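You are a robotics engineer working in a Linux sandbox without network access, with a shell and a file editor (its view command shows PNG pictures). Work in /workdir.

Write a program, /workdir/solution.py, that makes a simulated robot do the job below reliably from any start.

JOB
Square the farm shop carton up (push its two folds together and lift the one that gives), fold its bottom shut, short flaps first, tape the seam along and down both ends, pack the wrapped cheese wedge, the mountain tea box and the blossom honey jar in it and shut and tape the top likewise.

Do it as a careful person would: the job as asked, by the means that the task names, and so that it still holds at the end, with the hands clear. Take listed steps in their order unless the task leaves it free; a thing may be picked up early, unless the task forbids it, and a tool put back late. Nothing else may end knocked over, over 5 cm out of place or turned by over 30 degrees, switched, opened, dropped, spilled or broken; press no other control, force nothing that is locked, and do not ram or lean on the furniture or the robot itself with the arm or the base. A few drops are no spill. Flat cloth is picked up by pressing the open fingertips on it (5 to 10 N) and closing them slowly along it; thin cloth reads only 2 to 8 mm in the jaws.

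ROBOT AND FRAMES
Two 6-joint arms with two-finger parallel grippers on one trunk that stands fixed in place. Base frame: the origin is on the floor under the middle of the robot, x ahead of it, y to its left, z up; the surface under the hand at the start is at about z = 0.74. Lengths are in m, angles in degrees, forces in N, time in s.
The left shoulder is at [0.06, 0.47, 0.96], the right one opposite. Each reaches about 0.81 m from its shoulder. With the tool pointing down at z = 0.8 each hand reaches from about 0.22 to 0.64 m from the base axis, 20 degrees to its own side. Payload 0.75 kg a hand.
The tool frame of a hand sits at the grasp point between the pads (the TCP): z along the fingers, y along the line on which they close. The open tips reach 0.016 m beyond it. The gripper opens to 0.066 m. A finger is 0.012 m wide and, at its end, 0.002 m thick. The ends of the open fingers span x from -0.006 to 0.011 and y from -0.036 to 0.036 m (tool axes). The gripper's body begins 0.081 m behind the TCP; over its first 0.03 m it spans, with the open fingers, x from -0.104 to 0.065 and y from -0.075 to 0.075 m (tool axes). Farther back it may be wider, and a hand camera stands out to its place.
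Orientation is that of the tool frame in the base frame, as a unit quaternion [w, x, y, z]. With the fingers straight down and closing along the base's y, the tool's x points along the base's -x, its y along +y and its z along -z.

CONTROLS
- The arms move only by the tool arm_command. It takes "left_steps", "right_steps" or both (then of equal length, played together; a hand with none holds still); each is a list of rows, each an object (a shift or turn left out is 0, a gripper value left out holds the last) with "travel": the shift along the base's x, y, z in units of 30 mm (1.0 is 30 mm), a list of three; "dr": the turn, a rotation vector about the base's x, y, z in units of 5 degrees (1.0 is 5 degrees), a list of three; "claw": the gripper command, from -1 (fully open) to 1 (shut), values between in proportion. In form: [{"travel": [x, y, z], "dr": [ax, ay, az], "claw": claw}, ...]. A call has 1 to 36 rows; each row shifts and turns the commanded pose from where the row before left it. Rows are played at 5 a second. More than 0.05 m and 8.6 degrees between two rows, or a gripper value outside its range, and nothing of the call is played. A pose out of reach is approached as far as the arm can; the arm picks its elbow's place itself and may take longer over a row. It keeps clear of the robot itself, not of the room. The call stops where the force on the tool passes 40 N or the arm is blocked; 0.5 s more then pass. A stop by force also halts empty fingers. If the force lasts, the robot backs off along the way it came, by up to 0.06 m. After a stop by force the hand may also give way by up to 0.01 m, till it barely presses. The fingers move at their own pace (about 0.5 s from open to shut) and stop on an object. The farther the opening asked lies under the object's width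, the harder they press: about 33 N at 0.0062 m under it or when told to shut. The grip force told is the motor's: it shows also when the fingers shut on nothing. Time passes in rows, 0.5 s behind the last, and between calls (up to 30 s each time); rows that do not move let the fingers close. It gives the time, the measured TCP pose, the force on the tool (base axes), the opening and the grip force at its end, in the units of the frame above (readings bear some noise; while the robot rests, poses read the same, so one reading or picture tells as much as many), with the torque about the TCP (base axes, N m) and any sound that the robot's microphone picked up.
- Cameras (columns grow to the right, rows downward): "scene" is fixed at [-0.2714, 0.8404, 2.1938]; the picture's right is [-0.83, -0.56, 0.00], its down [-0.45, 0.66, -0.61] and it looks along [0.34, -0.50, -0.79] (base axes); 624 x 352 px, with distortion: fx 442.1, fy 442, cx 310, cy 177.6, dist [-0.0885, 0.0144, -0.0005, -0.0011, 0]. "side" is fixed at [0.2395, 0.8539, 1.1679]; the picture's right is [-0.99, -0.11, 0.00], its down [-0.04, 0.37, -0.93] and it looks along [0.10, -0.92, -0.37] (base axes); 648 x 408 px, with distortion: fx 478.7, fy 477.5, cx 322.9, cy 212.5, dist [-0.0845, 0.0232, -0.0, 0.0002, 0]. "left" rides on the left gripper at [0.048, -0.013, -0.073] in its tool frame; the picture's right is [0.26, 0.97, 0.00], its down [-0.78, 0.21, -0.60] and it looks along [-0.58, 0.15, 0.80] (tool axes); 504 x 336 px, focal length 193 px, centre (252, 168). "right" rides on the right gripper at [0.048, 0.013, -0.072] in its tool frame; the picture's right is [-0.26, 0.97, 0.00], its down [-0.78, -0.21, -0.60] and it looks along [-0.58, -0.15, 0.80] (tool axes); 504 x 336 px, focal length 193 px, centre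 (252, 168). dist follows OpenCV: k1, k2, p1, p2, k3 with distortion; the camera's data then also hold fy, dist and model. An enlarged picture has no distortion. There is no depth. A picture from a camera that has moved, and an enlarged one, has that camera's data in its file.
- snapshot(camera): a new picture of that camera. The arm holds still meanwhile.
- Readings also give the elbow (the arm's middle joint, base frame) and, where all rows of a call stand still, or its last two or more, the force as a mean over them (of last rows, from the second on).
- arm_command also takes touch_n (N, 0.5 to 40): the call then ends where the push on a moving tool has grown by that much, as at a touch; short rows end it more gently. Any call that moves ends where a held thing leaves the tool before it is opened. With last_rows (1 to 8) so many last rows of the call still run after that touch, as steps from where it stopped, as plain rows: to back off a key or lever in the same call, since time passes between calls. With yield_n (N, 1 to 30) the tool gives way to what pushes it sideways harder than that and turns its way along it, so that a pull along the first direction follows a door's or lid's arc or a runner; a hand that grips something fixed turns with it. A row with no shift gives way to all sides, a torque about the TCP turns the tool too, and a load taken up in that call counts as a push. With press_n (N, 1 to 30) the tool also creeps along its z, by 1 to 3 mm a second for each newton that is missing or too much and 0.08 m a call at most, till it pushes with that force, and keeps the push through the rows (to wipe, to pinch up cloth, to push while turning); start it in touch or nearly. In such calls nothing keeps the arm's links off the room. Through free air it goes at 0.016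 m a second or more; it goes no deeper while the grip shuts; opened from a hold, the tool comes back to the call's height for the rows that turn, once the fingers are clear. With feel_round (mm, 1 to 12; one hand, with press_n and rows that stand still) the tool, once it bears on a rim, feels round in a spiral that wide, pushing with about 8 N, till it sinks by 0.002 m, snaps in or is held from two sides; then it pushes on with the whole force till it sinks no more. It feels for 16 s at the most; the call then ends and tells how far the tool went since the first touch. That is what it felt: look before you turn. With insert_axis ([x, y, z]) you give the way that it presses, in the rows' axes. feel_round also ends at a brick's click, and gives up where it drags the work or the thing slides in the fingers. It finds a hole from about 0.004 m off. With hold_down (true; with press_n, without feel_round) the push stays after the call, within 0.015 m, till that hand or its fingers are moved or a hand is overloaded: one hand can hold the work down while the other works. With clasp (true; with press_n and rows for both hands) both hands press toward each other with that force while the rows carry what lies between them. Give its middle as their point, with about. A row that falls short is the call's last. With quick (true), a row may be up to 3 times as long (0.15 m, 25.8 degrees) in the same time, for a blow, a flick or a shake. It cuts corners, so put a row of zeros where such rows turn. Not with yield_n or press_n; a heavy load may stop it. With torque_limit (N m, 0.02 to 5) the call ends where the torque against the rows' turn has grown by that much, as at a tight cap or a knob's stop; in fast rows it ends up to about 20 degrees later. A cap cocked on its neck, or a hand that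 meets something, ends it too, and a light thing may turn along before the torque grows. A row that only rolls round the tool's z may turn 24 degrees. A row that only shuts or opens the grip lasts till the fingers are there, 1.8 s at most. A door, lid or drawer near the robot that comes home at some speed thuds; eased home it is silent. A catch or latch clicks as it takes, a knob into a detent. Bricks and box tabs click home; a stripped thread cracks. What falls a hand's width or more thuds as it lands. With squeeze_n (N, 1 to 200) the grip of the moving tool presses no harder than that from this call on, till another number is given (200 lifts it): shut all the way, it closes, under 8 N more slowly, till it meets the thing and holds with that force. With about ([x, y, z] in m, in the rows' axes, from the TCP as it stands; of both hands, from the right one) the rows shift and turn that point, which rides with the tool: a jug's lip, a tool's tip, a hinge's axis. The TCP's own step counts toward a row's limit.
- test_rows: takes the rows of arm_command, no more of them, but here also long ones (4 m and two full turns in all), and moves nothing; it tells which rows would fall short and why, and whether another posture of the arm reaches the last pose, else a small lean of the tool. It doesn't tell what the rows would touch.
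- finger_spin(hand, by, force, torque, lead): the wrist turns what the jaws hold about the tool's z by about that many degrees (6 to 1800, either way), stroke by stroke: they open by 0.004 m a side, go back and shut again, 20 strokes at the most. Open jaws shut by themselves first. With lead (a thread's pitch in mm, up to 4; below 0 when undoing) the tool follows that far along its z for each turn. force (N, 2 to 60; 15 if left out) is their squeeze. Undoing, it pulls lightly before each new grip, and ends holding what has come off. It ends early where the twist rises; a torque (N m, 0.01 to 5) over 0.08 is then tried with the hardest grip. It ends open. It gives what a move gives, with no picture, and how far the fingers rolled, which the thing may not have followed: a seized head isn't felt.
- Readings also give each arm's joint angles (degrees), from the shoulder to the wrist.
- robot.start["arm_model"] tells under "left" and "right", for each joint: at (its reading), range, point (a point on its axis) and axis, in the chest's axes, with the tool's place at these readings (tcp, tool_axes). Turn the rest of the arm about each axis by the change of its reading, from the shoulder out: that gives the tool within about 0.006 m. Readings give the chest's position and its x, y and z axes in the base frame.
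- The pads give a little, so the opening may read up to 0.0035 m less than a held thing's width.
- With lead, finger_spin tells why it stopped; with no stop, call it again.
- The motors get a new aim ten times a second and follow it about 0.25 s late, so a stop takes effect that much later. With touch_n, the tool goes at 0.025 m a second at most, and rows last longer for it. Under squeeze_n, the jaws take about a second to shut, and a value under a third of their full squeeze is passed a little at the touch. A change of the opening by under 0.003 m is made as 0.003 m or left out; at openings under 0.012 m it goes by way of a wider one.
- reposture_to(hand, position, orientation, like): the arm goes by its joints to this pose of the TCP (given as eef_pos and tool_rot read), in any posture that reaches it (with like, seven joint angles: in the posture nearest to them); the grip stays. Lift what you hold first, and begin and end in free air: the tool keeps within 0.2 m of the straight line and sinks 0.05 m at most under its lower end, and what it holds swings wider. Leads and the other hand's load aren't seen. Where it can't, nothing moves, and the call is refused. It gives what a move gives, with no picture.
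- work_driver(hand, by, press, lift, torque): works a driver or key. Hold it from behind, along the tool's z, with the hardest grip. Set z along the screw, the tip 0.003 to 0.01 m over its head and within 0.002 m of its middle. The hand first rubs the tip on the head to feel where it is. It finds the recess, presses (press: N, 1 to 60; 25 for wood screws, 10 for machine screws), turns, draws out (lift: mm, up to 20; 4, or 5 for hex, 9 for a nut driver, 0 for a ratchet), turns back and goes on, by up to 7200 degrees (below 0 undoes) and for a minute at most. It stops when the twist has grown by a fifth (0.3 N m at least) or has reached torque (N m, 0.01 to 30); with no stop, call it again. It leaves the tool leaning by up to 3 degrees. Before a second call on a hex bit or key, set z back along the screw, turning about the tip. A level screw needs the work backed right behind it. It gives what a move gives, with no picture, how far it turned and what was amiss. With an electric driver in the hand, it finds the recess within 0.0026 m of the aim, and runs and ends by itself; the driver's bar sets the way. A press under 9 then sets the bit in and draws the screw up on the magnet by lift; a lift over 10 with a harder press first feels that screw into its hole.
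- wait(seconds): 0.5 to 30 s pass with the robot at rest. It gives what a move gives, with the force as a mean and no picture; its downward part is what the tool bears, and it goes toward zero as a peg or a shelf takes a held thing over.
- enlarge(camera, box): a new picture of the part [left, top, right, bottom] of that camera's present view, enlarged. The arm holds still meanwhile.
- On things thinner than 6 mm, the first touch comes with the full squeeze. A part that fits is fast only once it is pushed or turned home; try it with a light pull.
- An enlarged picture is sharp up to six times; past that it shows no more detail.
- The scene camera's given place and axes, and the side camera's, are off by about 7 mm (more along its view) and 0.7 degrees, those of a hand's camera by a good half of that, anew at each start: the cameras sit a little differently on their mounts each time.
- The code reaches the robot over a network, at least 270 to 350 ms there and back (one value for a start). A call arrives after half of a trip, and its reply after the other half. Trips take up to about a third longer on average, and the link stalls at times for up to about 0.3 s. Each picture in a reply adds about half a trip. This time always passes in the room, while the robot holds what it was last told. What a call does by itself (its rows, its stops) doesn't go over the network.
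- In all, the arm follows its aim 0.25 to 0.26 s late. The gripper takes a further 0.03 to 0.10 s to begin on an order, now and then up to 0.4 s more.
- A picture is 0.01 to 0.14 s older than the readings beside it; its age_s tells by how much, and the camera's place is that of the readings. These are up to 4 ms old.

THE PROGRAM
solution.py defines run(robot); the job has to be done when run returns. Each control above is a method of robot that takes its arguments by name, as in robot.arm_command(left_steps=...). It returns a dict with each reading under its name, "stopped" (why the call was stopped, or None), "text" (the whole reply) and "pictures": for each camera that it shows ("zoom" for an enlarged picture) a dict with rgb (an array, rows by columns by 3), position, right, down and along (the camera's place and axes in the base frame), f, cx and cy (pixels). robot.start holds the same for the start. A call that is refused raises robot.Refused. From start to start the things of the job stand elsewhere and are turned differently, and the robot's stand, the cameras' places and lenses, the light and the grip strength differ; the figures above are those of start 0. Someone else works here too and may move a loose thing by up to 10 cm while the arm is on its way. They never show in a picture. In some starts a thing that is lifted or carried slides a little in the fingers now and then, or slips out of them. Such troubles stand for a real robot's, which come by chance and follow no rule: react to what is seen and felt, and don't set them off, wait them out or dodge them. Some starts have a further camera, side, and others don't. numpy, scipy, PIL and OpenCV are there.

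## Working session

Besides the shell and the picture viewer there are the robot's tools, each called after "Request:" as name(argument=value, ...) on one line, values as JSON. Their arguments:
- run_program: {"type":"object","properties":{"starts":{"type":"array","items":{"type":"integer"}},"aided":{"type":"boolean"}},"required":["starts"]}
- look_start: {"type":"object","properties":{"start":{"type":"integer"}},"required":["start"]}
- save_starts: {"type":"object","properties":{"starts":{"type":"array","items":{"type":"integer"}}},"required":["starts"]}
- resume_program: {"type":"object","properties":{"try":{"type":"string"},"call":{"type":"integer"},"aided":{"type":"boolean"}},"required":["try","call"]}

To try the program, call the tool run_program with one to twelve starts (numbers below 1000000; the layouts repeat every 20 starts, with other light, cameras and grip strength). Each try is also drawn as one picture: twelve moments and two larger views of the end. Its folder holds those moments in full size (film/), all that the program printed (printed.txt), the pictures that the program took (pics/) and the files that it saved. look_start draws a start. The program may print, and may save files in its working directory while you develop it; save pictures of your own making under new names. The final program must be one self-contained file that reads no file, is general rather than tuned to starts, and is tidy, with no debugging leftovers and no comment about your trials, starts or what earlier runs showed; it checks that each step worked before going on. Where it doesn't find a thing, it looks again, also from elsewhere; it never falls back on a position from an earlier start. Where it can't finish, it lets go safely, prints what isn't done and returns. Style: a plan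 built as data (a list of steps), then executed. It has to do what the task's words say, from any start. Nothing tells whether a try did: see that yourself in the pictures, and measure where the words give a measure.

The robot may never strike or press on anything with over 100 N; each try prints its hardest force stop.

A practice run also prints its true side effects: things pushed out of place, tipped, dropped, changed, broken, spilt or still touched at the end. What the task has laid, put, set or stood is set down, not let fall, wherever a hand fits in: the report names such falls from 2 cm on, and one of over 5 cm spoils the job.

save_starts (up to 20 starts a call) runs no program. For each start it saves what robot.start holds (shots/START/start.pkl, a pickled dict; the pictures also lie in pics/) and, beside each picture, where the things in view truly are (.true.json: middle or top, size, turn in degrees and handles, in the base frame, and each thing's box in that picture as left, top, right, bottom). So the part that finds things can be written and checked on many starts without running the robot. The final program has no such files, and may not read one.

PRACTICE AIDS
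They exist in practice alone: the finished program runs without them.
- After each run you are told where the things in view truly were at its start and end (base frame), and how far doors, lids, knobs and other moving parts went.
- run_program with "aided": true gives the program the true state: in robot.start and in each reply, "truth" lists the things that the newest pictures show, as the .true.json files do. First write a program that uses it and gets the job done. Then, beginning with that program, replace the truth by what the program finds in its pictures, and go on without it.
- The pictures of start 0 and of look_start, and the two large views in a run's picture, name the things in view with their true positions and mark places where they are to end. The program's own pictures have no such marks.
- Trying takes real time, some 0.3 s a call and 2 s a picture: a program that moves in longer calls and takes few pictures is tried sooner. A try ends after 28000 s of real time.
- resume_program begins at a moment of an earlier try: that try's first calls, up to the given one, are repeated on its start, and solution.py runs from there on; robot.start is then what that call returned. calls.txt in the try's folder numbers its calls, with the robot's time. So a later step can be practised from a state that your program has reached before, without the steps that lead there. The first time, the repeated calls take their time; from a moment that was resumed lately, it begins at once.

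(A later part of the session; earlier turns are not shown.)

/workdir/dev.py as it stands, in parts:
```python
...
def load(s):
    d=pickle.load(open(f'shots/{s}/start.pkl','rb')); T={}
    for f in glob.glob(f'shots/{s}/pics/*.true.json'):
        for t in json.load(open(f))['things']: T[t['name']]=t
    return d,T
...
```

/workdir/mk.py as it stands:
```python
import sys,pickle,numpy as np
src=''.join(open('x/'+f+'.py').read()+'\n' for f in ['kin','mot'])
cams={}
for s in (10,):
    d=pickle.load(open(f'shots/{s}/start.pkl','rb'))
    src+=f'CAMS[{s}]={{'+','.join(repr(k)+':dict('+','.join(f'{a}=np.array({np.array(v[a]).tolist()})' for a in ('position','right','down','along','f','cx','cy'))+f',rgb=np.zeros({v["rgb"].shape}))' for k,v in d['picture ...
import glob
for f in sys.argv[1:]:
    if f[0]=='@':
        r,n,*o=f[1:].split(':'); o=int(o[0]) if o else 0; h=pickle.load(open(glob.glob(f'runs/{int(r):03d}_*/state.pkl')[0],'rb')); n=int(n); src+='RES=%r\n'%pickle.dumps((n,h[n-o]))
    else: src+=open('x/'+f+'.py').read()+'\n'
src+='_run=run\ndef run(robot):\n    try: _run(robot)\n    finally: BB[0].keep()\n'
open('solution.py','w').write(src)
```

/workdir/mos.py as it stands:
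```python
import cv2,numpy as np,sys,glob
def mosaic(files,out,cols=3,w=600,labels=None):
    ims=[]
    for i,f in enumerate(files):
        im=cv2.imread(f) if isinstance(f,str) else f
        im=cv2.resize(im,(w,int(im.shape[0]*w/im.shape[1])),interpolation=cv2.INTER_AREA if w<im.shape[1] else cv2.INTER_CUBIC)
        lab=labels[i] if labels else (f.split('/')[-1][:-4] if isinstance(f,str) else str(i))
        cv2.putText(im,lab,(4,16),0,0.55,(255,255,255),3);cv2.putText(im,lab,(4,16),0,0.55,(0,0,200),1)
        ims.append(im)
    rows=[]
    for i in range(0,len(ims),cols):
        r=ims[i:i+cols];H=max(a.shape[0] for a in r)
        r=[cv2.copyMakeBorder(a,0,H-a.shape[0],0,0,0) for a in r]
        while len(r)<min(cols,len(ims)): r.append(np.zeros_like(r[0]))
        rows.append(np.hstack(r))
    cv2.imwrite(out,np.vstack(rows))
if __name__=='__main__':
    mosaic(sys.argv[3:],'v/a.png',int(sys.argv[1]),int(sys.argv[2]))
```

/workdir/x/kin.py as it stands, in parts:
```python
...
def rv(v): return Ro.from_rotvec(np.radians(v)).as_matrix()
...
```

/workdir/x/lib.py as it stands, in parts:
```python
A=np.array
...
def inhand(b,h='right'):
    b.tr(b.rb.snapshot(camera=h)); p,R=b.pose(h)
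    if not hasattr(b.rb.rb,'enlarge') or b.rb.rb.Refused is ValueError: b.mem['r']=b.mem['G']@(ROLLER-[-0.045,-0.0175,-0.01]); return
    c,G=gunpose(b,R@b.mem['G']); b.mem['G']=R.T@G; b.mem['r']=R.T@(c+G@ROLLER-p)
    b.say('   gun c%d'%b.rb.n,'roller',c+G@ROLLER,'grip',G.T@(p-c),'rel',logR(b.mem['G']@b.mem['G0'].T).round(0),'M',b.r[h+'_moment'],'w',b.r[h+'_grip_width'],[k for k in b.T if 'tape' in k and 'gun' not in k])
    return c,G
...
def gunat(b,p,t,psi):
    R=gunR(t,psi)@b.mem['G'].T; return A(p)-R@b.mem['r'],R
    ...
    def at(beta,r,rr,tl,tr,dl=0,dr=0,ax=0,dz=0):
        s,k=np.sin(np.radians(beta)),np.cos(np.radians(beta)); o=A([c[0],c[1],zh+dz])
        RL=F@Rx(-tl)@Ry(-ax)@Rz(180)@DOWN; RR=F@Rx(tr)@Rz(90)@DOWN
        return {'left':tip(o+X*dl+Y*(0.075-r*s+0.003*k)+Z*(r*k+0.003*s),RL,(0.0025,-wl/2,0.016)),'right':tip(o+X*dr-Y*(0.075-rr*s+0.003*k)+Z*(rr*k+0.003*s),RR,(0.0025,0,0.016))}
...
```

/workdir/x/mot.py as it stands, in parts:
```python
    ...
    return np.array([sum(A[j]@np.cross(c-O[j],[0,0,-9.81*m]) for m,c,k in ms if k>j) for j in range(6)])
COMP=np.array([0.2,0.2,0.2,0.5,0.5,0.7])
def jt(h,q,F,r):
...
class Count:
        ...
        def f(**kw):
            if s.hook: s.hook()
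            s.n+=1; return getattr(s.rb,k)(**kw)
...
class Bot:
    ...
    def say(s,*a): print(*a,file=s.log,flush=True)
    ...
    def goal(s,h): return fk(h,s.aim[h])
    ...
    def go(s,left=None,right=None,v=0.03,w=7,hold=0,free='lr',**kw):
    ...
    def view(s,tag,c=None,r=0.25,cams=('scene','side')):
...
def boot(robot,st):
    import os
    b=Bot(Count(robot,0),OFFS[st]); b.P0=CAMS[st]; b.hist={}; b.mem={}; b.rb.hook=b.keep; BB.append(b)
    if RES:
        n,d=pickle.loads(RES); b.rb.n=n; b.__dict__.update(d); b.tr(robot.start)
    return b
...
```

Request:
resume_program(try="039_start10", call=231, aided=true)

```text
start 10: the program ran to its end; ended at 526 s after 28 calls; force stops 0; side effects: parcel gun is still touched; picture: runs/040_start10/film.png
truly, at the start (base frame, m): farm shop carton middle [0.375, -0.125, 0.742], turned -90.0 degrees; wrapped cheese wedge middle [0.377, 0.276, 0.76], turned -153.0 degrees; farm shop carton inside top [0.33, -0.125, 0.818], turned -90.0 degrees; mountain tea box middle [0.527, 0.107, 0.76], turned -171.0 degrees; blossom honey jar middle [0.384, 0.109, 0.771], turned -175.0 degrees; farm shop carton left bottom flap middle [0.29, -0.09, 0.748], turned to 0.0 degrees (shut 90.0, open 0.0); farm shop carton left wall middle [0.375, -0.09, 0.748], turned to 2.0 degrees (shut 90.0, open 0.0); farm shop carton front bottom flap middle [0.286, -0.125, 0.742], turned to 0.0 degrees (shut 90.0, open 0.0); farm shop carton left top flap middle [0.46, -0.09, 0.748], turned to 0.0 degrees (shut 90.0, open 0.0); farm shop carton front top flap middle [0.464, -0.125, 0.742], turned to 0.0 degrees (shut 90.0, open 0.0); farm shop carton back bottom flap middle [0.286, -0.275, 0.751], turned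 to 0.0 degrees (shut 90.0, open 0.0); farm shop carton back wall middle [0.375, -0.275, 0.751], turned to 178.0 degrees (shut 90.0, open 0.0); farm shop carton right bottom flap middle [0.29, -0.31, 0.744], turned to -0.0 degrees (shut 90.0, open 0.0); farm shop carton right wall middle [0.375, -0.31, 0.744], turned to 2.0 degrees (shut 90.0, open 0.0); farm shop carton back top flap middle [0.464, -0.275, 0.751], turned to 0.0 degrees (shut 90.0, open 0.0); farm shop carton right top flap middle [0.46, -0.31, 0.744], turned to -0.0 degrees (shut 90.0, open 0.0)
truly, at the end (base frame, m): farm shop carton middle [0.37, -0.116, 0.866], turned -1.0 degrees; wrapped cheese wedge middle [0.441, 0.368, 0.76], turned 180.0 degrees; farm shop carton inside top [0.371, -0.039, 0.911], turned -1.0 degrees; mountain tea box middle [0.58, 0.296, 0.76], turned -171.0 degrees; blossom honey jar middle [0.3, 0.38, 0.771], turned -145.0 degrees; red tape gun middle [0.304, -0.303, 1.136], turned 3.0 degrees; farm shop carton left wall middle [0.257, -0.036, 0.866], turned to 92.0 degrees (shut 90.0, open 0.0); farm shop carton left bottom flap middle [0.295, -0.036, 0.912], turned to 91.4 degrees (shut 90.0, open 0.0); farm shop carton back bottom flap middle [0.367, 0.0, 0.917], turned to 90.4 degrees (shut 90.0, open 0.0); farm shop carton left top flap middle [0.257, -0.036, 0.782], turned to 0.0 degrees (shut 90.0, open 0.0); farm shop carton front bottom flap middle [0.37, -0.077, 0.917], turned to 90.2 degrees (shut 90.0, open 0.0); farm shop carton back wall middle [0.367, 0.038, 0.866], turned to 88.0 degrees (shut 90.0, open 0.0); farm shop carton right bottom flap middle [0.442, -0.042, 0.911], turned to 92.9 degrees (shut 90.0, open 0.0); farm shop carton back top flap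 middle [0.367, 0.037, 0.778], turned to 1.4 degrees (shut 90.0, open 0.0); farm shop carton front top flap middle [0.37, -0.115, 0.778], turned to 0.3 degrees (shut 90.0, open 0.0); farm shop carton right top flap middle [0.48, -0.041, 0.782], turned to -0.0 degrees (shut 90.0, open 0.0)
truly, parts that move: farm shop carton left bottom flap turns from 90 (shut) to 0 (open) degrees: 0 at the start, 0 to 91.4 on the way, 91.4 at the end; farm shop carton left wall turns from 90 (shut) to 0 (open) degrees: 2 at the start, 2 to 92.1 on the way, 92 at the end; farm shop carton front bottom flap turns from 90 (shut) to 0 (open) degrees: 0 at the start, 0 to 90.4 on the way, 90.2 at the end; farm shop carton left top flap turns from 90 (shut) to 0 (open) degrees: 0 at the start, 0 to 0 on the way, 0 at the end; farm shop carton front top flap turns from 90 (shut) to 0 (open) degrees: 0 at the start, 0 to 4.8 on the way, 0.3 at the end; farm shop carton back bottom flap turns from 90 (shut) to 0 (open) degrees: 0 at the start, 0 to 90.4 on the way, 90.4 at the end; farm shop carton back wall turns from 90 (shut) to 0 (open) degrees: 178 at the start, 87.9 to 178 on the way, 88 at the end; farm shop carton right bottom flap turns from 90 (shut) to 0 (open) degrees: -0 at the start, -0 to 92.9 on the way, 92.9 at the end
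```

```bash
cd /workdir; cut -c1-150 runs/040_start10/log.txt | grep -v '^#'; python3 mos.py 1 700 runs/040_start10/v0*.png
```

```text
 c232 r [ 0.06  -0.027  0.992] e [ 2.8 -3.9  8.6] [ 0.  -0.2  0. ] F [-0.  1.  1.] w 0.0217 q [ 116   12  122 -100   70   53]
   mean [0.3, 0.87, -0.25]
   gun c233 roller [ 0.238 -0.045  0.906] grip [-0.053 -0.02  -0.017] rel [  0. -46.   1.] M [-0.17, 0.57, 0.09] w 0.0217 []
 c234 r [ 0.065 -0.028  0.99 ] e [ 1.3 -3.3  8.1] [ 0.7 -0.  -0. ] F [-3.  3. -4.] w 0.0217 q [ 115   12  123 -102   70   54]
   mean [-3.15, 3.81, -4.13]
   gun c235 roller [ 0.244 -0.045  0.906] grip [-0.053 -0.021 -0.018] rel [  0. -46.   1.] M [0.08, 0.46, -0.23] w 0.0217 []
 c236 r [ 0.065 -0.028  0.99 ] e [ 1.  -3.7  8.4] [0.6 0.1 0.3] F [-2.  1. -1.] w 0.0217 q [ 115   12  123 -102   70   53]
   mean [-2.24, 0.87, -0.57]
   gun c237 roller [ 0.244 -0.043  0.906] grip [-0.053 -0.021 -0.017] rel [  1. -46.   2.] M [-0.04, 0.66, -0.06] w 0.0217 []
 c238 r [ 0.065 -0.029  0.99 ] e [ 1.7 -3.7  8.8] [ 0.9  0.1 -0.1] F [-3. -0.  0.] w 0.0217 q [ 115   12  123 -102   70   53]
   mean [-2.37, 0.1, 0.02]
   gun c239 roller [ 0.244 -0.045  0.905] grip [-0.053 -0.021 -0.017] rel [  0. -46.   3.] M [-0.08, 0.86, 0.14] w 0.0217 []
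 c240 r [ 0.066 -0.029  0.989] e [ 3.1 -4.4  8.5] [1.  0.1 0. ] F [-4.  1. -0.] w 0.0223 q [ 115   13  124 -103   71   53]
   mean [-3.68, 0.84, -0.06]
   gun c241 roller [ 0.243 -0.046  0.901] grip [-0.053 -0.021 -0.018] rel [ -1. -46.   6.] M [-0.1, 0.92, 0.08] w 0.0223 []
   HEARD : rip
 c242 r [ 0.066 -0.029  0.989] e [ 2.9 -4.9  8.5] [ 1.2  0.1 -0.2] F [-4.  1. -0.] w 0.0228 q [ 115   14  124 -105   73   53]
   mean [-4.31, 0.49, -0.19]
   gun c243 roller [ 0.244 -0.052  0.902] grip [-0.054 -0.022 -0.018] rel [  2. -44.   9.] M [-0.13, 1.06, 0.17] w 0.0228 []
   HEARD : rip
 c244 r [ 0.063 -0.029  0.978] e [ 1.2 -4.8  9. ] [ 1.3  0.1 -0.2] F [-6. -0. -0.] w 0.0228 q [ 115   14  126 -107   71   53]
   mean [-6.44, -0.18, 0.09]
   gun c245 roller [ 0.244 -0.05   0.898] grip [-0.054 -0.022 -0.017] rel [  4. -41.   9.] M [0.18, 0.68, -0.39] w 0.0228 []
 c246 r [ 0.063 -0.03   0.964] e [ 0.9 -4.9  5. ] [ 0.1 -0.3 -0.1] F [-10.   6.  -9.] w 0.0228 q [ 114   14  128 -109   68   53]
   mean [-9.63, 6.34, -8.72]
   gun c247 roller [ 0.243 -0.045  0.883] grip [-0.053 -0.021 -0.017] rel [  5. -42.  10.] M [0.15, 0.59, -0.34] w 0.0228 []
   HEARD : rip
 c248 r [ 0.064 -0.03   0.957] e [ 0.8 -4.9  8.8] [1.2 0.2 0.2] F [-4. -3. -0.] w 0.0228 q [ 114   15  128 -110   68   54]
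   mean [-4.4, -2.11, 0.19]
   gun c249 roller [ 0.245 -0.046  0.877] grip [-0.054 -0.022 -0.017] rel [  4. -42.  10.] M [-0.13, 0.86, 0.11] w 0.0228 []
 c250 r [ 0.063 -0.03   0.95 ] e [ 0.9 -4.8 11.2] [1.  0.  0.2] F [-6.  0.  1.] w 0.0228 q [ 114   17  128 -111   69   56]
   mean [-6.46, 0.63, 0.86]
   gun c251 roller [ 0.243 -0.044  0.869] grip [-0.053 -0.021 -0.018] rel [  4. -42.  10.] M [-0.29, 0.93, -0.03] w 0.0228 []
 c252 r [ 0.103 -0.026  1.001] e [ 1.1 -1.5  5.7] [ 0.7  0.3 -0. ] F [ -3.   2. -12.] w 0.0229 q [104   1 126 -99  46  46]
 c253 r [ 0.128 -0.026  1.027] e [ 1.  -1.2  8.5] [ 0.4  0.1 -0.4] F [ -2.   2. -10.] w 0.0229 q [ 96  -5 123 -85  35  34]
 c254 r [ 0.142 -0.025  1.036] e [ 0.5 -0.2  8.4] [ 0.5  0.2 -0.5] F [ -2.   1. -10.] w 0.0229 q [ 92  -7 121 -74  30  25]
   HEARD : snap
 c255 r [ 0.156 -0.025  1.043] e [-1.1 -0.3  7.7] [ 0.7  0.4 -0.3] F [-2.  2. -8.] w 0.0228 q [ 87  -8 119 -60  25  12]
 c256 r [ 0.114 -0.024  1.144] e [-0.2  0.4  6.6] [ 0.4  0.2 -0.2] F [ 1.  2. -9.] w 0.0226 q [ 97 -11 105 -51  45  -2]
 c257 r [ 0.263 -0.284  1.176] e [ 3.4 -1.7 11.8] [ 0.5 -0.1 -0.2] F [4. 3. 1.] w 0.0223 q [  16  -41  118   39   70 -104]
 c258 l [ 0.19  -0.017  0.959] e [-0.4  3.1 -1.1] [ 0.8  0.1 -0.1] F [-2. 11. -1.] w 0.066 q [-80  20  83  12  62 -85]
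```

View /workdir/v/a.png

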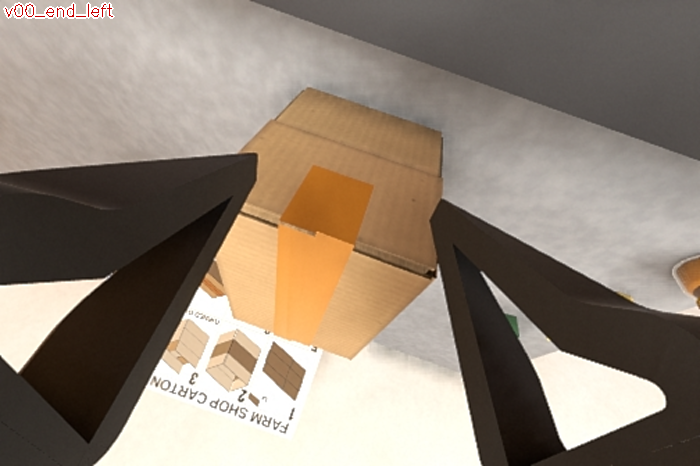

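```bash
cd /workdir
sed -i 's/COMP=np.array(\[0.2,0.2,0.2,0.5,0.5,0.7\])/COMP=np.array([0.45,0.2,0.2,0.6,0.55,0.8])/' x/mot.py
cat > x/e29.py <<'E'
def run(robot):
    b=boot(robot,10); T=[-1,0,0]; b.load['right']=(0.2,A([0.04,0,0.05])); y=-0.047; xw=0.4835; xn=0.2565; zt=0.9185; b.at['right']=b.mem['r']
    V=lambda tag,x,cams=('scene',): (inhand(b),b.view(tag,[x,y,0.90],0.1,cams=cams))
    def W(x,z,psi,F=(0,0,0),d=0):
        p,R=gunat(b,[x,y,z],T,psi); return p,rv([0,d,0])@R,None,F
    p,R=b.goal('left'); b.go(left=(p+[0,0,-0.006],R),v=0.004,hold=1,free='')
    b.go(right=W(xw+0.012,0.878,78),v=0.004,hold=2); inhand(b); G,r=b.mem['G'],b.mem['r']
    for d in (0,4,8,12,16):
        b.mem['G'],b.mem['r']=G,r; b.go(right=W(xw+0.012,0.878,78,(-6,0,0),d),v=0.003,w=1,hold=4,free=''); b.say('  d',d,b.r['right_mean force'],b.r['left_mean force']); h='rip' in b.r['text'].split('chest axes')[-1]; inhand(b)
        if h: break
    V('wall',xw); b.mem['G'],b.mem['r']=G,r; d+=2
    for z in (0.89,0.9,0.91): b.mem['G'],b.mem['r']=G,r; b.go(right=W(xw+0.012,z,78,(-6,0,0),d),v=0.003,w=1,hold=2,free=''); inhand(b)
    b.go(right=W(xw+0.012,0.92,76,(-2,0,0)),v=0.003,w=1,hold=2,free=''); V('up',xw)
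    b.go(right=[W(xw+0.008,0.931,74),W(xw-0.005,0.931,72,(0,0,-8)),W(xw-0.09,0.93,66,(0,0,-9))],v=0.004,hold=1,free=''); V('mid',xw-0.05)
E
python3 mk.py lib e29 @31:187; python3 dry.py
```

```text
 c188 l [ 0.293 -0.036  0.92 ] [-75  37  66  29  70  96]
 c189 r [ 0.493 -0.026  1.086] [ 38  31  50  27  66 -65]
 c191 r [ 0.476 -0.03   1.076] [ 38  28  57  29  64 -67]Traceback (most recent call last):
  File "/workdir/dry.py", line 23, in <module>
    try: G['run'](Rb())
         ~~~~~~~~^^^^^^
  File "solution.py", line 257, in run
    try: _run(robot)
         ~~~~^^^^^^^
  File "solution.py", line 247, in run
    b.mem['G'],b.mem['r']=G,r; b.go(right=W(xw+0.012,0.878,78,(-6,0,0),d),v=0.003,w=1,hold=4,free=''); b.say('  d',d,b.r['right_mean force'],b.r['left_mean force']); h='rip' in b.r['text'].split('chest axes')[-1]; inhand(b)
                                                                                                                     ~~~^^^^^^^^^^^^^^^^^^^^
KeyError: 'right_mean force'
```

Request:
resume_program(try="031_start10", call=187, aided=true)

```text
start 10: the program ran to its end; ended at 448 s after 24 calls; force stops 0; side effects: parcel back bottom is still touched; parcel front bottom is still touched; parcel gun is still touched; picture: runs/041_start10/film.png
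truly, at the start (base frame, m): farm shop carton middle [0.375, -0.125, 0.742], turned -90.0 degrees; wrapped cheese wedge middle [0.377, 0.276, 0.76], turned -153.0 degrees; farm shop carton inside top [0.33, -0.125, 0.818], turned -90.0 degrees; mountain tea box middle [0.527, 0.107, 0.76], turned -171.0 degrees; blossom honey jar middle [0.384, 0.109, 0.771], turned -175.0 degrees; farm shop carton left bottom flap middle [0.29, -0.09, 0.748], turned to 0.0 degrees (shut 90.0, open 0.0); farm shop carton left wall middle [0.375, -0.09, 0.748], turned to 2.0 degrees (shut 90.0, open 0.0); farm shop carton front bottom flap middle [0.286, -0.125, 0.742], turned to 0.0 degrees (shut 90.0, open 0.0); farm shop carton left top flap middle [0.46, -0.09, 0.748], turned to 0.0 degrees (shut 90.0, open 0.0); farm shop carton front top flap middle [0.464, -0.125, 0.742], turned to 0.0 degrees (shut 90.0, open 0.0); farm shop carton back bottom flap middle [0.286, -0.275, 0.751], turned to 0.0 degrees (shut 90.0, open 0.0); farm shop carton back wall middle [0.375, -0.275, 0.751], turned to 178.0 degrees (shut 90.0, open 0.0); farm shop carton right bottom flap middle [0.29, -0.31, 0.744], turned to -0.0 degrees (shut 90.0, open 0.0); farm shop carton right wall middle [0.375, -0.31, 0.744], turned to 2.0 degrees (shut 90.0, open 0.0); farm shop carton back top flap middle [0.464, -0.275, 0.751], turned to 0.0 degrees (shut 90.0, open 0.0); farm shop carton right top flap middle [0.46, -0.31, 0.744], turned to -0.0 degrees (shut 90.0, open 0.0)
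truly, at the end (base frame, m): farm shop carton middle [0.364, -0.125, 0.866], turned -4.0 degrees; wrapped cheese wedge middle [0.441, 0.368, 0.76], turned 180.0 degrees; farm shop carton inside top [0.369, -0.049, 0.911], turned -4.0 degrees; mountain tea box middle [0.58, 0.296, 0.76], turned -171.0 degrees; blossom honey jar middle [0.3, 0.38, 0.771], turned -145.0 degrees; farm shop carton left bottom flap middle [0.292, -0.042, 0.913], turned to 90.8 degrees (shut 90.0, open 0.0); farm shop carton left wall middle [0.254, -0.041, 0.866], turned to 92.2 degrees (shut 90.0, open 0.0); farm shop carton back bottom flap middle [0.365, -0.01, 0.917], turned to 90.4 degrees (shut 90.0, open 0.0); farm shop carton front bottom flap middle [0.366, -0.087, 0.917], turned to 90.4 degrees (shut 90.0, open 0.0); red tape gun middle [0.391, -0.046, 1.079], turned -4.0 degrees; farm shop carton back wall middle [0.368, 0.028, 0.866], turned to 87.8 degrees (shut 90.0, open 0.0); farm shop carton right bottom flap middle [0.439, -0.055, 0.911], turned to 92.8 degrees (shut 90.0, open 0.0); farm shop carton left top flap middle [0.254, -0.041, 0.782], turned to 0.0 degrees (shut 90.0, open 0.0); farm shop carton back top flap middle [0.368, 0.029, 0.778], turned to -0.2 degrees (shut 90.0, open 0.0); farm shop carton front top flap middle [0.364, -0.123, 0.778], turned to 2.5 degrees (shut 90.0, open 0.0); farm shop carton right wall middle [0.478, -0.055, 0.866], turned to 92.2 degrees (shut 90.0, open 0.0)
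truly, parts that move: farm shop carton left bottom flap turns from 90 (shut) to 0 (open) degrees: 0 at the start, 0 to 90.8 on the way, 90.8 at the end; farm shop carton left wall turns from 90 (shut) to 0 (open) degrees: 2 at the start, 2 to 92.2 on the way, 92.2 at the end; farm shop carton front bottom flap turns from 90 (shut) to 0 (open) degrees: 0 at the start, 0 to 90.4 on the way, 90.4 at the end; farm shop carton left top flap turns from 90 (shut) to 0 (open) degrees: 0 at the start, 0 to 0 on the way, 0 at the end; farm shop carton front top flap turns from 90 (shut) to 0 (open) degrees: 0 at the start, 0 to 4.4 on the way, 2.5 at the end; farm shop carton back bottom flap turns from 90 (shut) to 0 (open) degrees: 0 at the start, 0 to 90.4 on the way, 90.4 at the end; farm shop carton back wall turns from 90 (shut) to 0 (open) degrees: 178 at the start, 87.8 to 178 on the way, 87.8 at the end; farm shop carton right bottom flap turns from 90 (shut) to 0 (open) degrees: -0 at the start, -0 to 92.9 on the way, 92.8 at the end
```

```bash
cd /workdir; cut -c1-150 runs/041_start10/log.txt; python3 mos.py 3 500 runs/041_start10/v0*.png
```

```text
 c188 l [ 0.297 -0.037  0.933] e [ 6.1 -1.2 14.2] [-1.1 -1.5 -0.2] F [  2. -10.  17.] w 0.0396 q [-75  36  65  30  71  97]
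 c189 r [ 0.493 -0.029  1.081] e [ 1.8 -2.8  6.4] [ 0.2 -0.4 -0.2] F [-14. -11. -10.] w 0.0217 q [ 38  32  51  26  66 -65]
   gun c190 roller [ 0.5   -0.051  0.884] grip [-0.052 -0.016 -0.022] rel [  2. -47.   0.] M [0.15, -0.1, -0.15] w 0.0217 []
 c191 r [ 0.488 -0.025  1.078] e [-2.9  0.4  2.9] [-0.  -0.4  1.2] F [-4. -4. -5.] w 0.0217 q [ 38  32  50  28  68 -67]
  d 0 [-5.58, -6.31, -6.51] [2.06, -7.12, 16.77]
   gun c192 roller [ 0.494 -0.046  0.881] grip [-0.051 -0.015 -0.021] rel [  2. -47.  -0.] M [-0.02, -0.41, -0.09] w 0.0217 []
 c193 r [ 0.488 -0.026  1.078] e [-2.7 -0.2  2.5] [-0.2 -1.2  2. ] F [-11.  -9.  -9.] w 0.0221 q [ 37  35  45  29  73 -66]
  d 4 [-10.58, -9.57, -9.9] [2.17, -8.13, 17.09]
   gun c194 roller [ 0.495 -0.046  0.88 ] grip [-0.052 -0.014 -0.021] rel [  3. -47.  -4.] M [0.15, -0.86, -0.09] w 0.0221 []
   HEARD : rip
 c195 r [ 0.49  -0.027  1.079] e [-0.8 -2.1  3.5] [-0.1 -2.   2.1] F [-11. -11. -10.] w 0.0228 q [ 37  38  40  30  77 -63]
  d 8 [-11.43, -10.6, -11.27] [1.83, -6.62, 16.38]
   gun c196 roller [ 0.496 -0.048  0.88 ] grip [-0.053 -0.014 -0.021] rel [  4. -47.  -6.] M [0.15, -1.0, -0.09] w 0.0228 []
   gun c197 roller [ 0.496 -0.048  0.88 ] grip [-0.053 -0.014 -0.021] rel [  4. -47.  -6.] M [0.15, -1.0, -0.09] w 0.0228 []
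# wall c198 [0.371, -0.122, 0.866] -1.0 90 bbf=90 btf=-1 fbf=90 ftf=4 lbf=91 rbf=93 rw=92
 c199 r [ 0.493 -0.029  1.09 ] e [ 2.5 -3.4  2.7] [-0.2 -3.   2.4] F [ 5. -1. -3.] w 0.0229 q [ 36  41  31  30  82 -60]
   gun c200 roller [ 0.495 -0.05   0.892] grip [-0.053 -0.013 -0.021] rel [  4. -47.  -6.] M [-0.22, -0.86, 0.18] w 0.0229 []
   HEARD : rip
 c201 r [ 0.493 -0.028  1.101] e [ 2.3 -2.9  4. ] [-0.1 -2.6  2.6] F [ -9. -10. -11.] w 0.0229 q [ 36  44  23  30  87 -57]
   gun c202 roller [ 0.495 -0.054  0.903] grip [-0.053 -0.012 -0.022] rel [  2. -46.  -8.] M [0.44, -1.02, -0.03] w 0.0229 []
 c203 r [ 0.495 -0.03   1.113] e [ 4.4 -4.7  6.3] [ 0.1 -3.8  2.2] F [ 0. -2. -4.] w 0.0232 q [ 36  48  13  30  91 -54]
   gun c204 roller [ 0.492 -0.071  0.888] grip [-0.083 -0.011 -0.016] rel [ -1. -41.  -4.] M [0.34, -1.14, 0.1] w 0.0232 []
   HEARD : rip
 c205 r [ 0.479 -0.025  1.14 ] e [-1.9  5.4 -8. ] [-0.7  1.4  0.2] F [18. 15.  4.] w 0.0217 q [ 38  30  45  29  70 -59]
   gun c206 roller [ 0.482 -0.033  0.941] grip [-0.053 -0.015 -0.022] rel [ -1. -46.  -3.] M [-0.07, 0.37, 0.13] w 0.0217 []
# up c207 [0.364, -0.125, 0.866] -4.0 90 bbf=90 fbf=90 ftf=3 lbf=91 rbf=93 rw=92
   HEARD : rip, rip, rip
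 c209 r [ 0.351 -0.024  1.118] e [ 2.8  1.4 -4.8] [-1.7 -0.6  1.3] F [8. 7. 5.] w 0.0223 q [ 54   6  84  12  47 -55]
   gun c210 roller [ 0.414 -0.054  0.93 ] grip [-0.054 -0.014 -0.021] rel [ -2. -44.  -8.] M [-0.13, -0.05, 0.08] w 0.0223 []
# mid c211 [0.364, -0.125, 0.866] -4.0 90 bbf=90 fbf=90 ftf=2 lbf=91 rbf=93 rw=92
```

View /workdir/v/a.png

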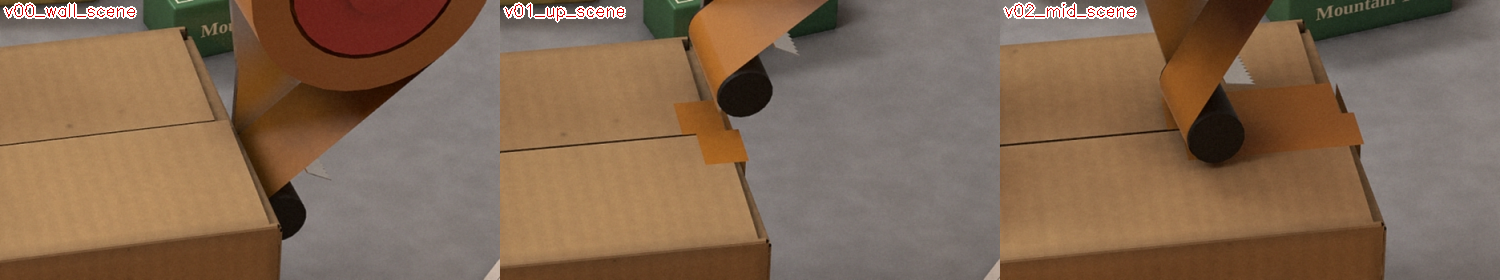

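```bash
cd /workdir
cat x/e8.py x/e9.py x/e10.py x/e11.py x/e13.py; cat cal1.py cal2.py dev.py
```

```text
def run(robot):
    b=boot(robot,10); T=[-1,0,0]; y=-0.22; b.load['right']=(0.4,A([0.04,0,0.05]))
    V=lambda tag,x: (inhand(b),b.view(tag,[x,y,0.78],0.1,cams=('scene',)))
    b.go(right=gunat(b,[0.48,y,0.757],T,70),v=0.003,hold=4,free=''); V('touch',0.46)
    b.go(right=gunat(b,[0.45,y,0.757],T,70),v=0.005,hold=2,free=''); V('x45',0.47)
    b.go(right=gunat(b,[0.42,y,0.750],T,90),v=0.005,hold=2,free=''); V('x42',0.45)
    b.go(right=gunat(b,[0.39,y,0.748],T,90),v=0.005,hold=2,free=''); V('x39',0.42)
    b.go(right=gunat(b,[0.38,y,0.752],T,50),v=0.005,hold=2,free=''); V('x38',0.41)
    b.go(right=gunat(b,[0.34,y,0.752],T,50),v=0.005,hold=2,free=''); V('x34',0.38)
    b.go(right=gunat(b,[0.33,y,0.80],T,70),v=0.005,hold=2,free=''); V('up',0.38); b.say(b.T.keys())
def run(robot):
    b=boot(robot,10); b.view('s',cams=('scene',)); c=cpos(b); x0=c[0]; yl=c[1]+0.11; yr=yl-0.37
    RL=frame(dirv(-90,24),x=[0,-1,0]); ol=(0.008,0,0.016)
    RR=frame(dirv(90,12),y=[0,1,0]); o=(0.0025,-0.033,0.016)
    b.go(right=tip([x0,yr-0.02,0.80],RR,o),left=tip([x0,yl+0.006,0.86],frame(dirv(-90,10),x=[-1,0,0]),ol))
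    b.go(left=[tip([x0,yl+0.006,0.82],RL,ol),tip([x0,yl+0.006,0.76],RL,ol)],right=tip([x0,yr-0.01,0.76],RR,o),hold=1)
    b.go(left=tip([x0,yl+0.006,0.75],RL,ol),right=tip([x0,yr-0.01,0.748],RR,o),v=0.005,hold=1)
    b.go(left=tip([x0,yl+0.006,0.7405],RL,ol),right=tip([x0,yr-0.01,0.748],RR,o),v=0.005,free='r')
    for d in (0.016,0.022,0.03,0.04):
        b.go(right=tip([x0,yr+d,0.748],RR,o),v=0.006,hold=1,free='')
        b.go(right=tip([x0,yr+d,0.77],RR,o),v=0.005,hold=1,free=''); b.view('l%d'%(d*1000),cams=('right',))
        if ang(b)>4: break
        b.go(right=tip([x0,yr+d,0.748],RR,o),v=0.005,hold=1,free='')
    else: return
    yh=cpos(b)[1]-0.11
    def at(a):
        r=np.radians(a); dy=np.interp(a,[10,30,60,90,130],[d-0.008,0.008,0.004,-0.003,-0.012]); dz=np.interp(a,[10,45],[0,-0.012])
        return tip([x0,yh-0.15*np.cos(r)+dy,0.743+0.15*np.sin(r)+dz],RR,o)
    for seg in ((20,30,40),(50,60),(70,80)): b.go(right=[at(a) for a in seg],v=0.01,free=''); b.state('')
    b.go(left=[tip([x0,yl+0.012,0.755],RL,ol),tip([x0,yl+0.14,0.82],RL,ol)],free=''); b.view('80',[x0,0,0.82],cams=('scene','side'))
    for seg in ((90,100),(110,120),(125,130)): b.go(right=[at(a) for a in seg],v=0.01,hold=1,free=''); b.state('')
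    b.view('130',[x0,0,0.82],cams=('scene','side'))
    for seg in ((120,110),(100,90)): b.go(right=[at(a) for a in seg],v=0.01,hold=1,free=''); b.state('')
    p,R=at(90); b.go(right=(p+[0,-0.01,0.012],R),v=0.005,hold=2,free=''); b.state('')
    b.go(right=(p+[0,-0.04,0.06],R),v=0.005,hold=2,free=''); b.view('free',[x0,0,0.82],cams=('scene','side'))
    b.r=b.rb.wait(seconds=10); cfit(b)
def run(robot):
    b=boot(robot,10); wall(b); x0=0.378; yl=0.105; d=0.04
    RL=frame(dirv(-90,24),x=[0,-1,0]); ol=(0.008,0,0.016)
    RR=frame(dirv(90,12),y=[0,1,0]); o=(0.0025,-0.033,0.016)
    yh=-0.004-0.11
    def at(a):
        r=np.radians(a); dy=np.interp(a,[10,30,60,90,130],[d-0.012,0.008,0.004,-0.003,-0.012]); dz=np.interp(a,[10,45],[0,-0.012])
        return tip([x0,yh-0.15*np.cos(r)+dy,0.743+0.15*np.sin(r)+dz],RR,o)
    for seg in ((20,30,40),(50,60),(70,80)): b.go(right=[at(a) for a in seg],v=0.01,free=''); wall(b)
    b.view('80',[x0,0,0.82],cams=('scene','side'))
    b.go(left=[tip([x0,yl+0.012,0.755],RL,ol),tip([x0,yl+0.14,0.82],RL,ol)],free=''); wall(b)
    for seg in ((90,100),(110,120),(125,130)): b.go(right=[at(a) for a in seg],v=0.01,hold=1,free=''); wall(b)
    b.view('130',[x0,0,0.82],cams=('scene','side'))
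    for seg in ((120,110),(100,90)): b.go(right=[at(a) for a in seg],v=0.01,hold=1,free=''); wall(b)
    p,R=at(90); b.go(right=(p+[0,-0.01,0.012],R),v=0.005,hold=2,free=''); wall(b)
    b.go(right=(p+[0,-0.04,0.06],R),v=0.005,hold=2,free=''); b.view('free',[x0,0,0.82],cams=('scene','side'))
    b.r=b.rb.wait(seconds=10); cfit(b)
def run(robot):
    b=boot(robot,10); x0=0.378; Rn=np.c_[[0,1,0],[0,0,1.],[1,0,0]]; b.mem['dry']=(A([0.381,-0.04,0.818]),Rn,90)
    p,R=b.goal('right')
    b.go(right=(p+[0,0.008,-0.011],R),v=0.005,hold=2,free=''); wall(b)
    b.go(right=[(p+[0,-0.04,0.03],R),(p+[0,-0.08,0.06],R),(p+[0,-0.1,0.1],R)],v=0.008,hold=2,free=''); c,R,th=cfit(b)
    a=np.degrees(np.arctan2(R[1,2],R[0,2])); R0=Rz(a)@Rn; off=(0,0.016,-0.02)
    W=clasp_both(c,R0,0.113+0.05,0,off)
    b.go(left=(W['left'][0]+[0,0.03,0.06],W['left'][1]),right=(W['right'][0]+[0,-0.05,0.12],W['right'][1]))
    both(b,[W,clasp_both(c,R0,0.113+0.012,0,off)],hold=2); both(b,[clasp_both(c,R0,0.113+0.005,0,off)],v=0.005,hold=1)
    half=0.113-0.009
    both(b,[clasp_both(c,R0,half,0,off)],v=0.004,hold=2,free=''); b.view('clasp',c,cams=('scene','side')); cfit(b)
    c1=A([0.39,-0.05,0.91])
    both(b,[clasp_both(c+[0,0,0.03],R0,half,0,off),clasp_both(c1,Rn,half,0,off)],v=0.015,free=''); cfit(b)
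    both(b,[clasp_both(c1,Ry(k)@Rn,half,0,off) for k in range(10,91,10)],w=6,free=''); cfit(b); R1=Ry(90)@Rn; b.view('air',c1,cams=('scene','side'))
    c3=A([0.39,-0.05,0.8665])
    both(b,[clasp_both(c3,R1,half,0,off)],v=0.005,hold=2,free=''); cfit(b)
    both(b,[clasp_both(c3,R1,0.113+0.01,0,off)],v=0.005,free=''); both(b,[clasp_both(c3+[0,0,0.03],R1,0.113+0.06,10,off)],v=0.015)
    b.mem['dry']=(c3,R1,90); c,R,th=cfit(b); b.view('stood',c3,cams=('scene','side'))
    b.go(left=([0.33,0.2,1.03],DOWN),right=([0.33,-0.27,1.03],DOWN))
def run(robot):
    b=boot(robot,10); b.mem['dry']=(A([0.393,-0.055,0.8665]),np.c_[[0.05,1,0],[1,-0.05,0.],[0,0,-1]],90); c,R,th=cfit(b); zh=0.9135
    X=unit([R[0,0],R[1,0],0]); a=np.degrees(np.arctan2(X[1],X[0]))
    def at(u,z,t): return {h:tip([*(c+X*s*(0.113-u))[:2],zh+z],lean(a+(180 if s>0 else 0),t,a-90)) for h,s in(('left',1),('right',-1))}
    W=at(-0.04,0.08,30); b.go(left=(*W['left'],0.0),right=(*W['right'],0.0)); both(b,[at(-0.012,0.06,30)],hold=2)
    for u,z,t in((0.0,0.06,30),(0.012,0.058,30),(0.03,0.052,30),(0.05,0.025,25),(0.052,0.003,20),(0.048,-0.012,18),(0.043,-0.024,15)):
        both(b,[at(u,z,t)],v=0.006,hold=1,free=''); cfit(b)
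    b.view('in',c+[0,0,0.04],cams=('scene','side'))
    both(b,[at(0.05,0.0,20)],v=0.008,free=''); cfit(b)
    both(b,[at(0.045,0.04,25),at(0.02,0.09,30)],v=0.01); cfit(b)
    b.r=b.rb.wait(seconds=10); cfit(b); b.view('short',c+[0,0,0.04],cams=('scene','side'))
import sys; sys.path.insert(0,'x')
from kin import *
from dev import *
from scipy.optimize import least_squares
from scipy.ndimage import map_coordinates
def warm(rgb):
    f=cv2.GaussianBlur(rgb.astype(np.float32),(0,0),0.6); return (f[...,0]-f[...,2])
def flat_edges(t):
    a=np.radians(t['yaw']); u=np.array([np.cos(a),np.sin(a),0]); v=np.array([-u[1],u[0],0]); o=np.array(t['centre']);o[2]=0
    P=lambda a,b,z:o+u*a+v*b+[0,0,z]
    return P
def fitpose(pic,P,dims=(-0.110,0.258,0.1265,0.1195)):
    u0,u1,hl,hs=dims
    rgb=pic['rgb'];W=warm(rgb); f=rgb.astype(np.float32); ch=(f[...,0]-f[...,2])/(f[...,0]+f[...,2]+10)
    hsv=cv2.cvtColor(rgb,cv2.COLOR_RGB2HSV)
    m=((ch>0.17)&(ch<0.5)&(hsv[...,0]>=10)&(hsv[...,0]<=20)).astype(np.float32); dark=cv2.dilate((f.max(2)<70).astype(np.uint8),np.ones((5,5)))>0
    R0=np.array([pic['right'],pic['down'],pic['along']]).T
    def cam(x):
        R=rv(x[:3])@R0; c=dict(pic); c.update(position=pic['position']+x[3:6]/100,right=R[:,0],down=R[:,1],along=R[:,2]); return c
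    S=[];N=[]
    def seg(A,B,n,out):
        for s in (np.arange(n)+0.5)/n: S.append(A+(B-A)*s); N.append(out)
    U=P(1,0,0)-P(0,0,0);V=P(0,1,0)-P(0,0,0)
    for s in (1,-1):
        seg(P(0.05,s*hl,0.7525),P(0.25,s*hl,0.7525),20,V*s)
        seg(P(u0,s*0.058,0.747),P(u0,s*0.115,0.747),7,-U); seg(P(u1-0.003,s*0.058,0.7525),P(u1-0.003,s*0.12,0.7525),7,U)
        seg(P(-0.10,s*hl,0.7435),P(0.03,s*hl,0.7435),12,V*s)
    S=np.array(S);N=np.array(N)
    def samp(im,q): return map_coordinates(im,[q[...,1],q[...,0]],order=1,mode='nearest')
    best=None; ms=cv2.GaussianBlur(m,(0,0),2)
    for a in np.arange(-10,10.1,1):
        for b in np.arange(-10,10.1,1):
            x=np.r_[R0@[a,b,0],0,0,0];c=cam(x)
            sc=(samp(ms,proj(c,S-N*0.015))-samp(ms,proj(c,S+N*0.015))).sum()
            if best is None or sc>best[0]: best=(sc,x)
    x=best[1]
    for r in (14,10,6,3,3):
        c=cam(x); q=proj(c,S); T=np.cross(N,[0,0,1]); t=proj(c,S+T*0.001)-q; n=np.c_[t[:,1],-t[:,0]]; n/=np.linalg.norm(n,axis=1)[:,None]
        n*=np.sign(((proj(c,S+N*0.001)-q)*n).sum(1))[:,None]
        k=np.arange(-r-1,r+1.01,0.25); Q=q[:,None]+k[None,:,None]*n[:,None]
        pr=samp(W,Q); g=pr[:,:-8]-pr[:,8:]; kk=k[4:-4]; i=g.argmax(1); 
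        wgt=np.clip(g-0.6*g.max(1)[:,None],0,None)*(np.abs(kk[None]-kk[i][:,None])<2); off=(wgt*kk).sum(1)/(wgt.sum(1)+1e-9)
        e=q+n*off[:,None]
        ok=(g.max(1)>12)&(e[:,0]>2)&(e[:,0]<501)&(e[:,1]>2)&(e[:,1]<333)&(samp(dark.astype(np.float32),e+n*1)<0.1)&(samp(m,e-n*3)>0.5)
        fun=lambda x:np.r_[((proj(cam(x),S)-e)*n).sum(1)[ok],x[3:]*0.1]
        sol=least_squares(fun,x,loss='soft_l1',f_scale=0.5 if r<7 else 2); x=sol.x
    res=sol.fun[:-3]
    return cam(x),x,np.median(np.abs(res)),ok,(S,n,e,ok),np.sqrt(np.diag(np.linalg.inv(sol.jac.T@sol.jac+1e-9*np.eye(6))))*0.5
if __name__=='__main__':
  np.set_printoptions(precision=2,suppress=True,linewidth=150)
  for s in (10,19,7):
    t,LOG=pickle.load(open(f'runs/004_start{s}/cal.pkl','rb')); P=flat_edges(t); ims=[]
    for L in LOG:
        c,x,r,ok,obs,sd=fitpose(L['pic'],P); L.update(cam=c,x=x,res=r,obs=obs,sd=sd)
        im=L['pic']['rgb'][:,:,::-1].copy()
        draw(im,c,[P(-0.11,0.1265,0.745),P(0.255,0.1265,0.7525),P(0.255,-0.1265,0.7525),P(-0.11,-0.1265,0.745)]); ims.append(im)
    print(s,np.array([L['res'] for L in LOG]))
    pickle.dump((t,LOG),open(f'v/cal{s}.pkl','wb'))
    if s==10: mosaic(ims[::5],'v/a.png',5,380)
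import sys; sys.path.insert(0,'x')
from kin import *
from dev import *
from scipy.optimize import least_squares
np.set_printoptions(precision=2,suppress=True,linewidth=170)
def grav(h,q):
    p,R,O,A=fk(h,q,True); e=O[2];w=O[3]
    ms=[(0.8,(O[0]+e)/2+ (e-O[0])*0.2,2),(0.32,e+(w-e)*0.35,3),(0.41,e+(w-e)*0.8,4),(0.12,w+R[:,2]*0.04,5),(0.6,w+R[:,2]*0.11-R[:,0]*0.02,6)]
    return np.array([sum(A[j]@np.cross(c-O[j],[0,0,-9.81*m]) for m,c,k in ms if k>j) for j in range(6)])
for s in (10,19,7):
  t,LOG=pickle.load(open(f'v/cal{s}.pkl','rb'))
  for h in ('right','left'):
    Ls=[L for L in LOG if L['h']==h]
    for a,b in zip(Ls[:-1],Ls[1:]): b['dir']=np.sign(b['q']-a['q'])
    Ls=[L for L in Ls[1:] if L['obs'][3].sum()>45 and L['res']<0.4]
    for L in Ls: L['q']=ik(h,L['p'],L['R'],L['q']); L['g']=grav(h,L['q'])
    def cam(L,x,use):
        q=L['q']+x[:6]
        if 'g' in use: q=q+x[12:18]*L['g']
        if 'b' in use: q=q+x[18:24]*L['dir']
        if 's' in use: q=q+x[24:30]*np.tanh(L['g']/0.05)
        if 'k' in use: q=q+x[30:36]*(L['q']-np.array([30*(1 if h=='right' else -1),10,90,0,80,0]))/100
        p,R=fk(h,q); c=dict(L['pic']); Rc=L['R'].T@np.array([c['right'],c['down'],c['along']]).T; pc=L['R'].T@(c['position']-L['p'])
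        Rc=R@rv(x[6:9])@Rc
        c.update(position=p+R@(pc+x[9:12]/1000),right=Rc[:,0],down=Rc[:,1],along=Rc[:,2]); return c
    for use in ('','g','gb','gbs','gbk'):
        def fun(x):
            out=[]
            for L in Ls:
                S,n,e,ok=L['obs']; out.append(((proj(cam(L,x,use),S[ok][::3])-e[ok][::3])*n[ok][::3]).sum(1))
            return np.r_[np.concatenate(out),x*np.r_[[0.1]*6,[3]*3,[0.5]*3,[0.5]*24]]
        sol=least_squares(fun,np.zeros(36),loss='soft_l1',f_scale=0.7,max_nfev=15); x=sol.x
        print(s,h,len(Ls),use,'med %.2f rms %.2f'%(np.median(np.abs(sol.fun[:-36])),np.std(sol.fun[:-36])),'off',x[:6],'cam',x[6:12],*[(k,x[12+6*i:18+6*i]) for i,k in enumerate('gbsk') if k in use and use!='g'])
import pickle, cv2, numpy as np, json, glob
from scipy.spatial.transform import Rotation as Ro
from mos import mosaic
def load(s):
    d=pickle.load(open(f'shots/{s}/start.pkl','rb')); T={}
    for f in glob.glob(f'shots/{s}/pics/*.true.json'):
        for t in json.load(open(f))['things']: T[t['name']]=t
    return d,T
def loadpic(f):
    c=json.load(open(f[:-4]+'.json'))
    c={k:(np.array(v) if isinstance(v,list) else v) for k,v in c.items()}
    c['rgb']=cv2.imread(f)[:,:,::-1].copy(); return c
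def proj(c,P):
    P=np.atleast_2d(P)-c['position']; X=P@np.array([c['right'],c['down'],c['along']]).T
    x=X[:,0]/X[:,2];y=X[:,1]/X[:,2]
    if 'dist' in c:
        k1,k2,p1,p2,k3=c['dist'];r=x*x+y*y;k=1+k1*r+k2*r*r+k3*r**3
        x,y=x*k+2*p1*x*y+p2*(r+2*x*x),y*k+p1*(r+2*y*y)+2*p2*x*y
    return np.c_[c['f']*x+c['cx'],c.get('fy',c['f'])*y+c['cy']]
def ray(c,uv):
    x=(uv[0]-c['cx'])/c['f'];y=(uv[1]-c['cy'])/c.get('fy',c['f'])
    if 'dist' in c:
        x,y=cv2.undistortPoints(np.array([[[x,y]]],float),np.eye(3),np.array(c['dist'],float))[0,0]
    d=x*np.array(c['right'])+y*np.array(c['down'])+np.array(c['along']); return d/np.linalg.norm(d)
def hit(c,uv,z):
    d=ray(c,uv); return c['position']+d*(z-c['position'][2])/d[2]
def draw(im,c,P,col=(0,255,0),sc=1,closed=True):
    q=(proj(c,P)+0.5)*sc-0.5
    cv2.polylines(im,[np.int32(np.clip(q,-1e4,1e4)*16)],closed,col,1,cv2.LINE_AA,4)
```

```bash
cd /workdir; python3 - <<'E'
from dev import load
import numpy as np
for s in range(20):
    d,T=load(s); f=lambda n:(lambda t:'(%.2f %.2f %4.0f)'%(t['centre'][0],t['centre'][1],t['yaw']))(T[n]) if n in T else '(      -       )'
    print(s,'z%.3f'%T['farm shop carton']['centre'][2],'C',f('farm shop carton'),'ch',f('wrapped cheese wedge'),'tea',f('mountain tea box'),'jar',f('blossom honey jar'),'gun',f('red tape gun'),'lf',f('leaflet'),'side' in d['pictures'],np.round(d['pictures']['scene']['position'],1))
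print(set(tuple(load(s)[1]['farm shop carton']['size']) for s in range(20)), [set(tuple(load(s)[1][n]['size']) for s in range(20) if n in load(s)[1]) for n in ('wrapped cheese wedge','mountain tea box','blossom honey jar','red tape gun','leaflet')])
E
```

```text
0 z0.742 C (0.41 -0.09 -112) ch (0.31 0.32 -118) tea (0.45 0.15   60) jar (0.26 0.13  -87) gun (0.36 -0.51   28) lf (0.66 -0.18  -91) True [-0.3  0.8  2.2]
1 z0.742 C (0.35 -0.31  -94) ch (0.31 0.01 -160) tea (0.40 -0.13   22) jar (0.57 -0.03   46) gun (      -       ) lf (      -       ) True [ 0.2 -0.9  1.4]
2 z0.742 C (0.47 -0.09  -98) ch (0.25 0.13  143) tea (0.39 0.21  -94) jar (0.46 0.08   82) gun (      -       ) lf (      -       ) True [0.4 0.7 1.4]Traceback (most recent call last):
  File "<stdin>", line 5, in <module>
KeyError: 'farm shop carton'
```

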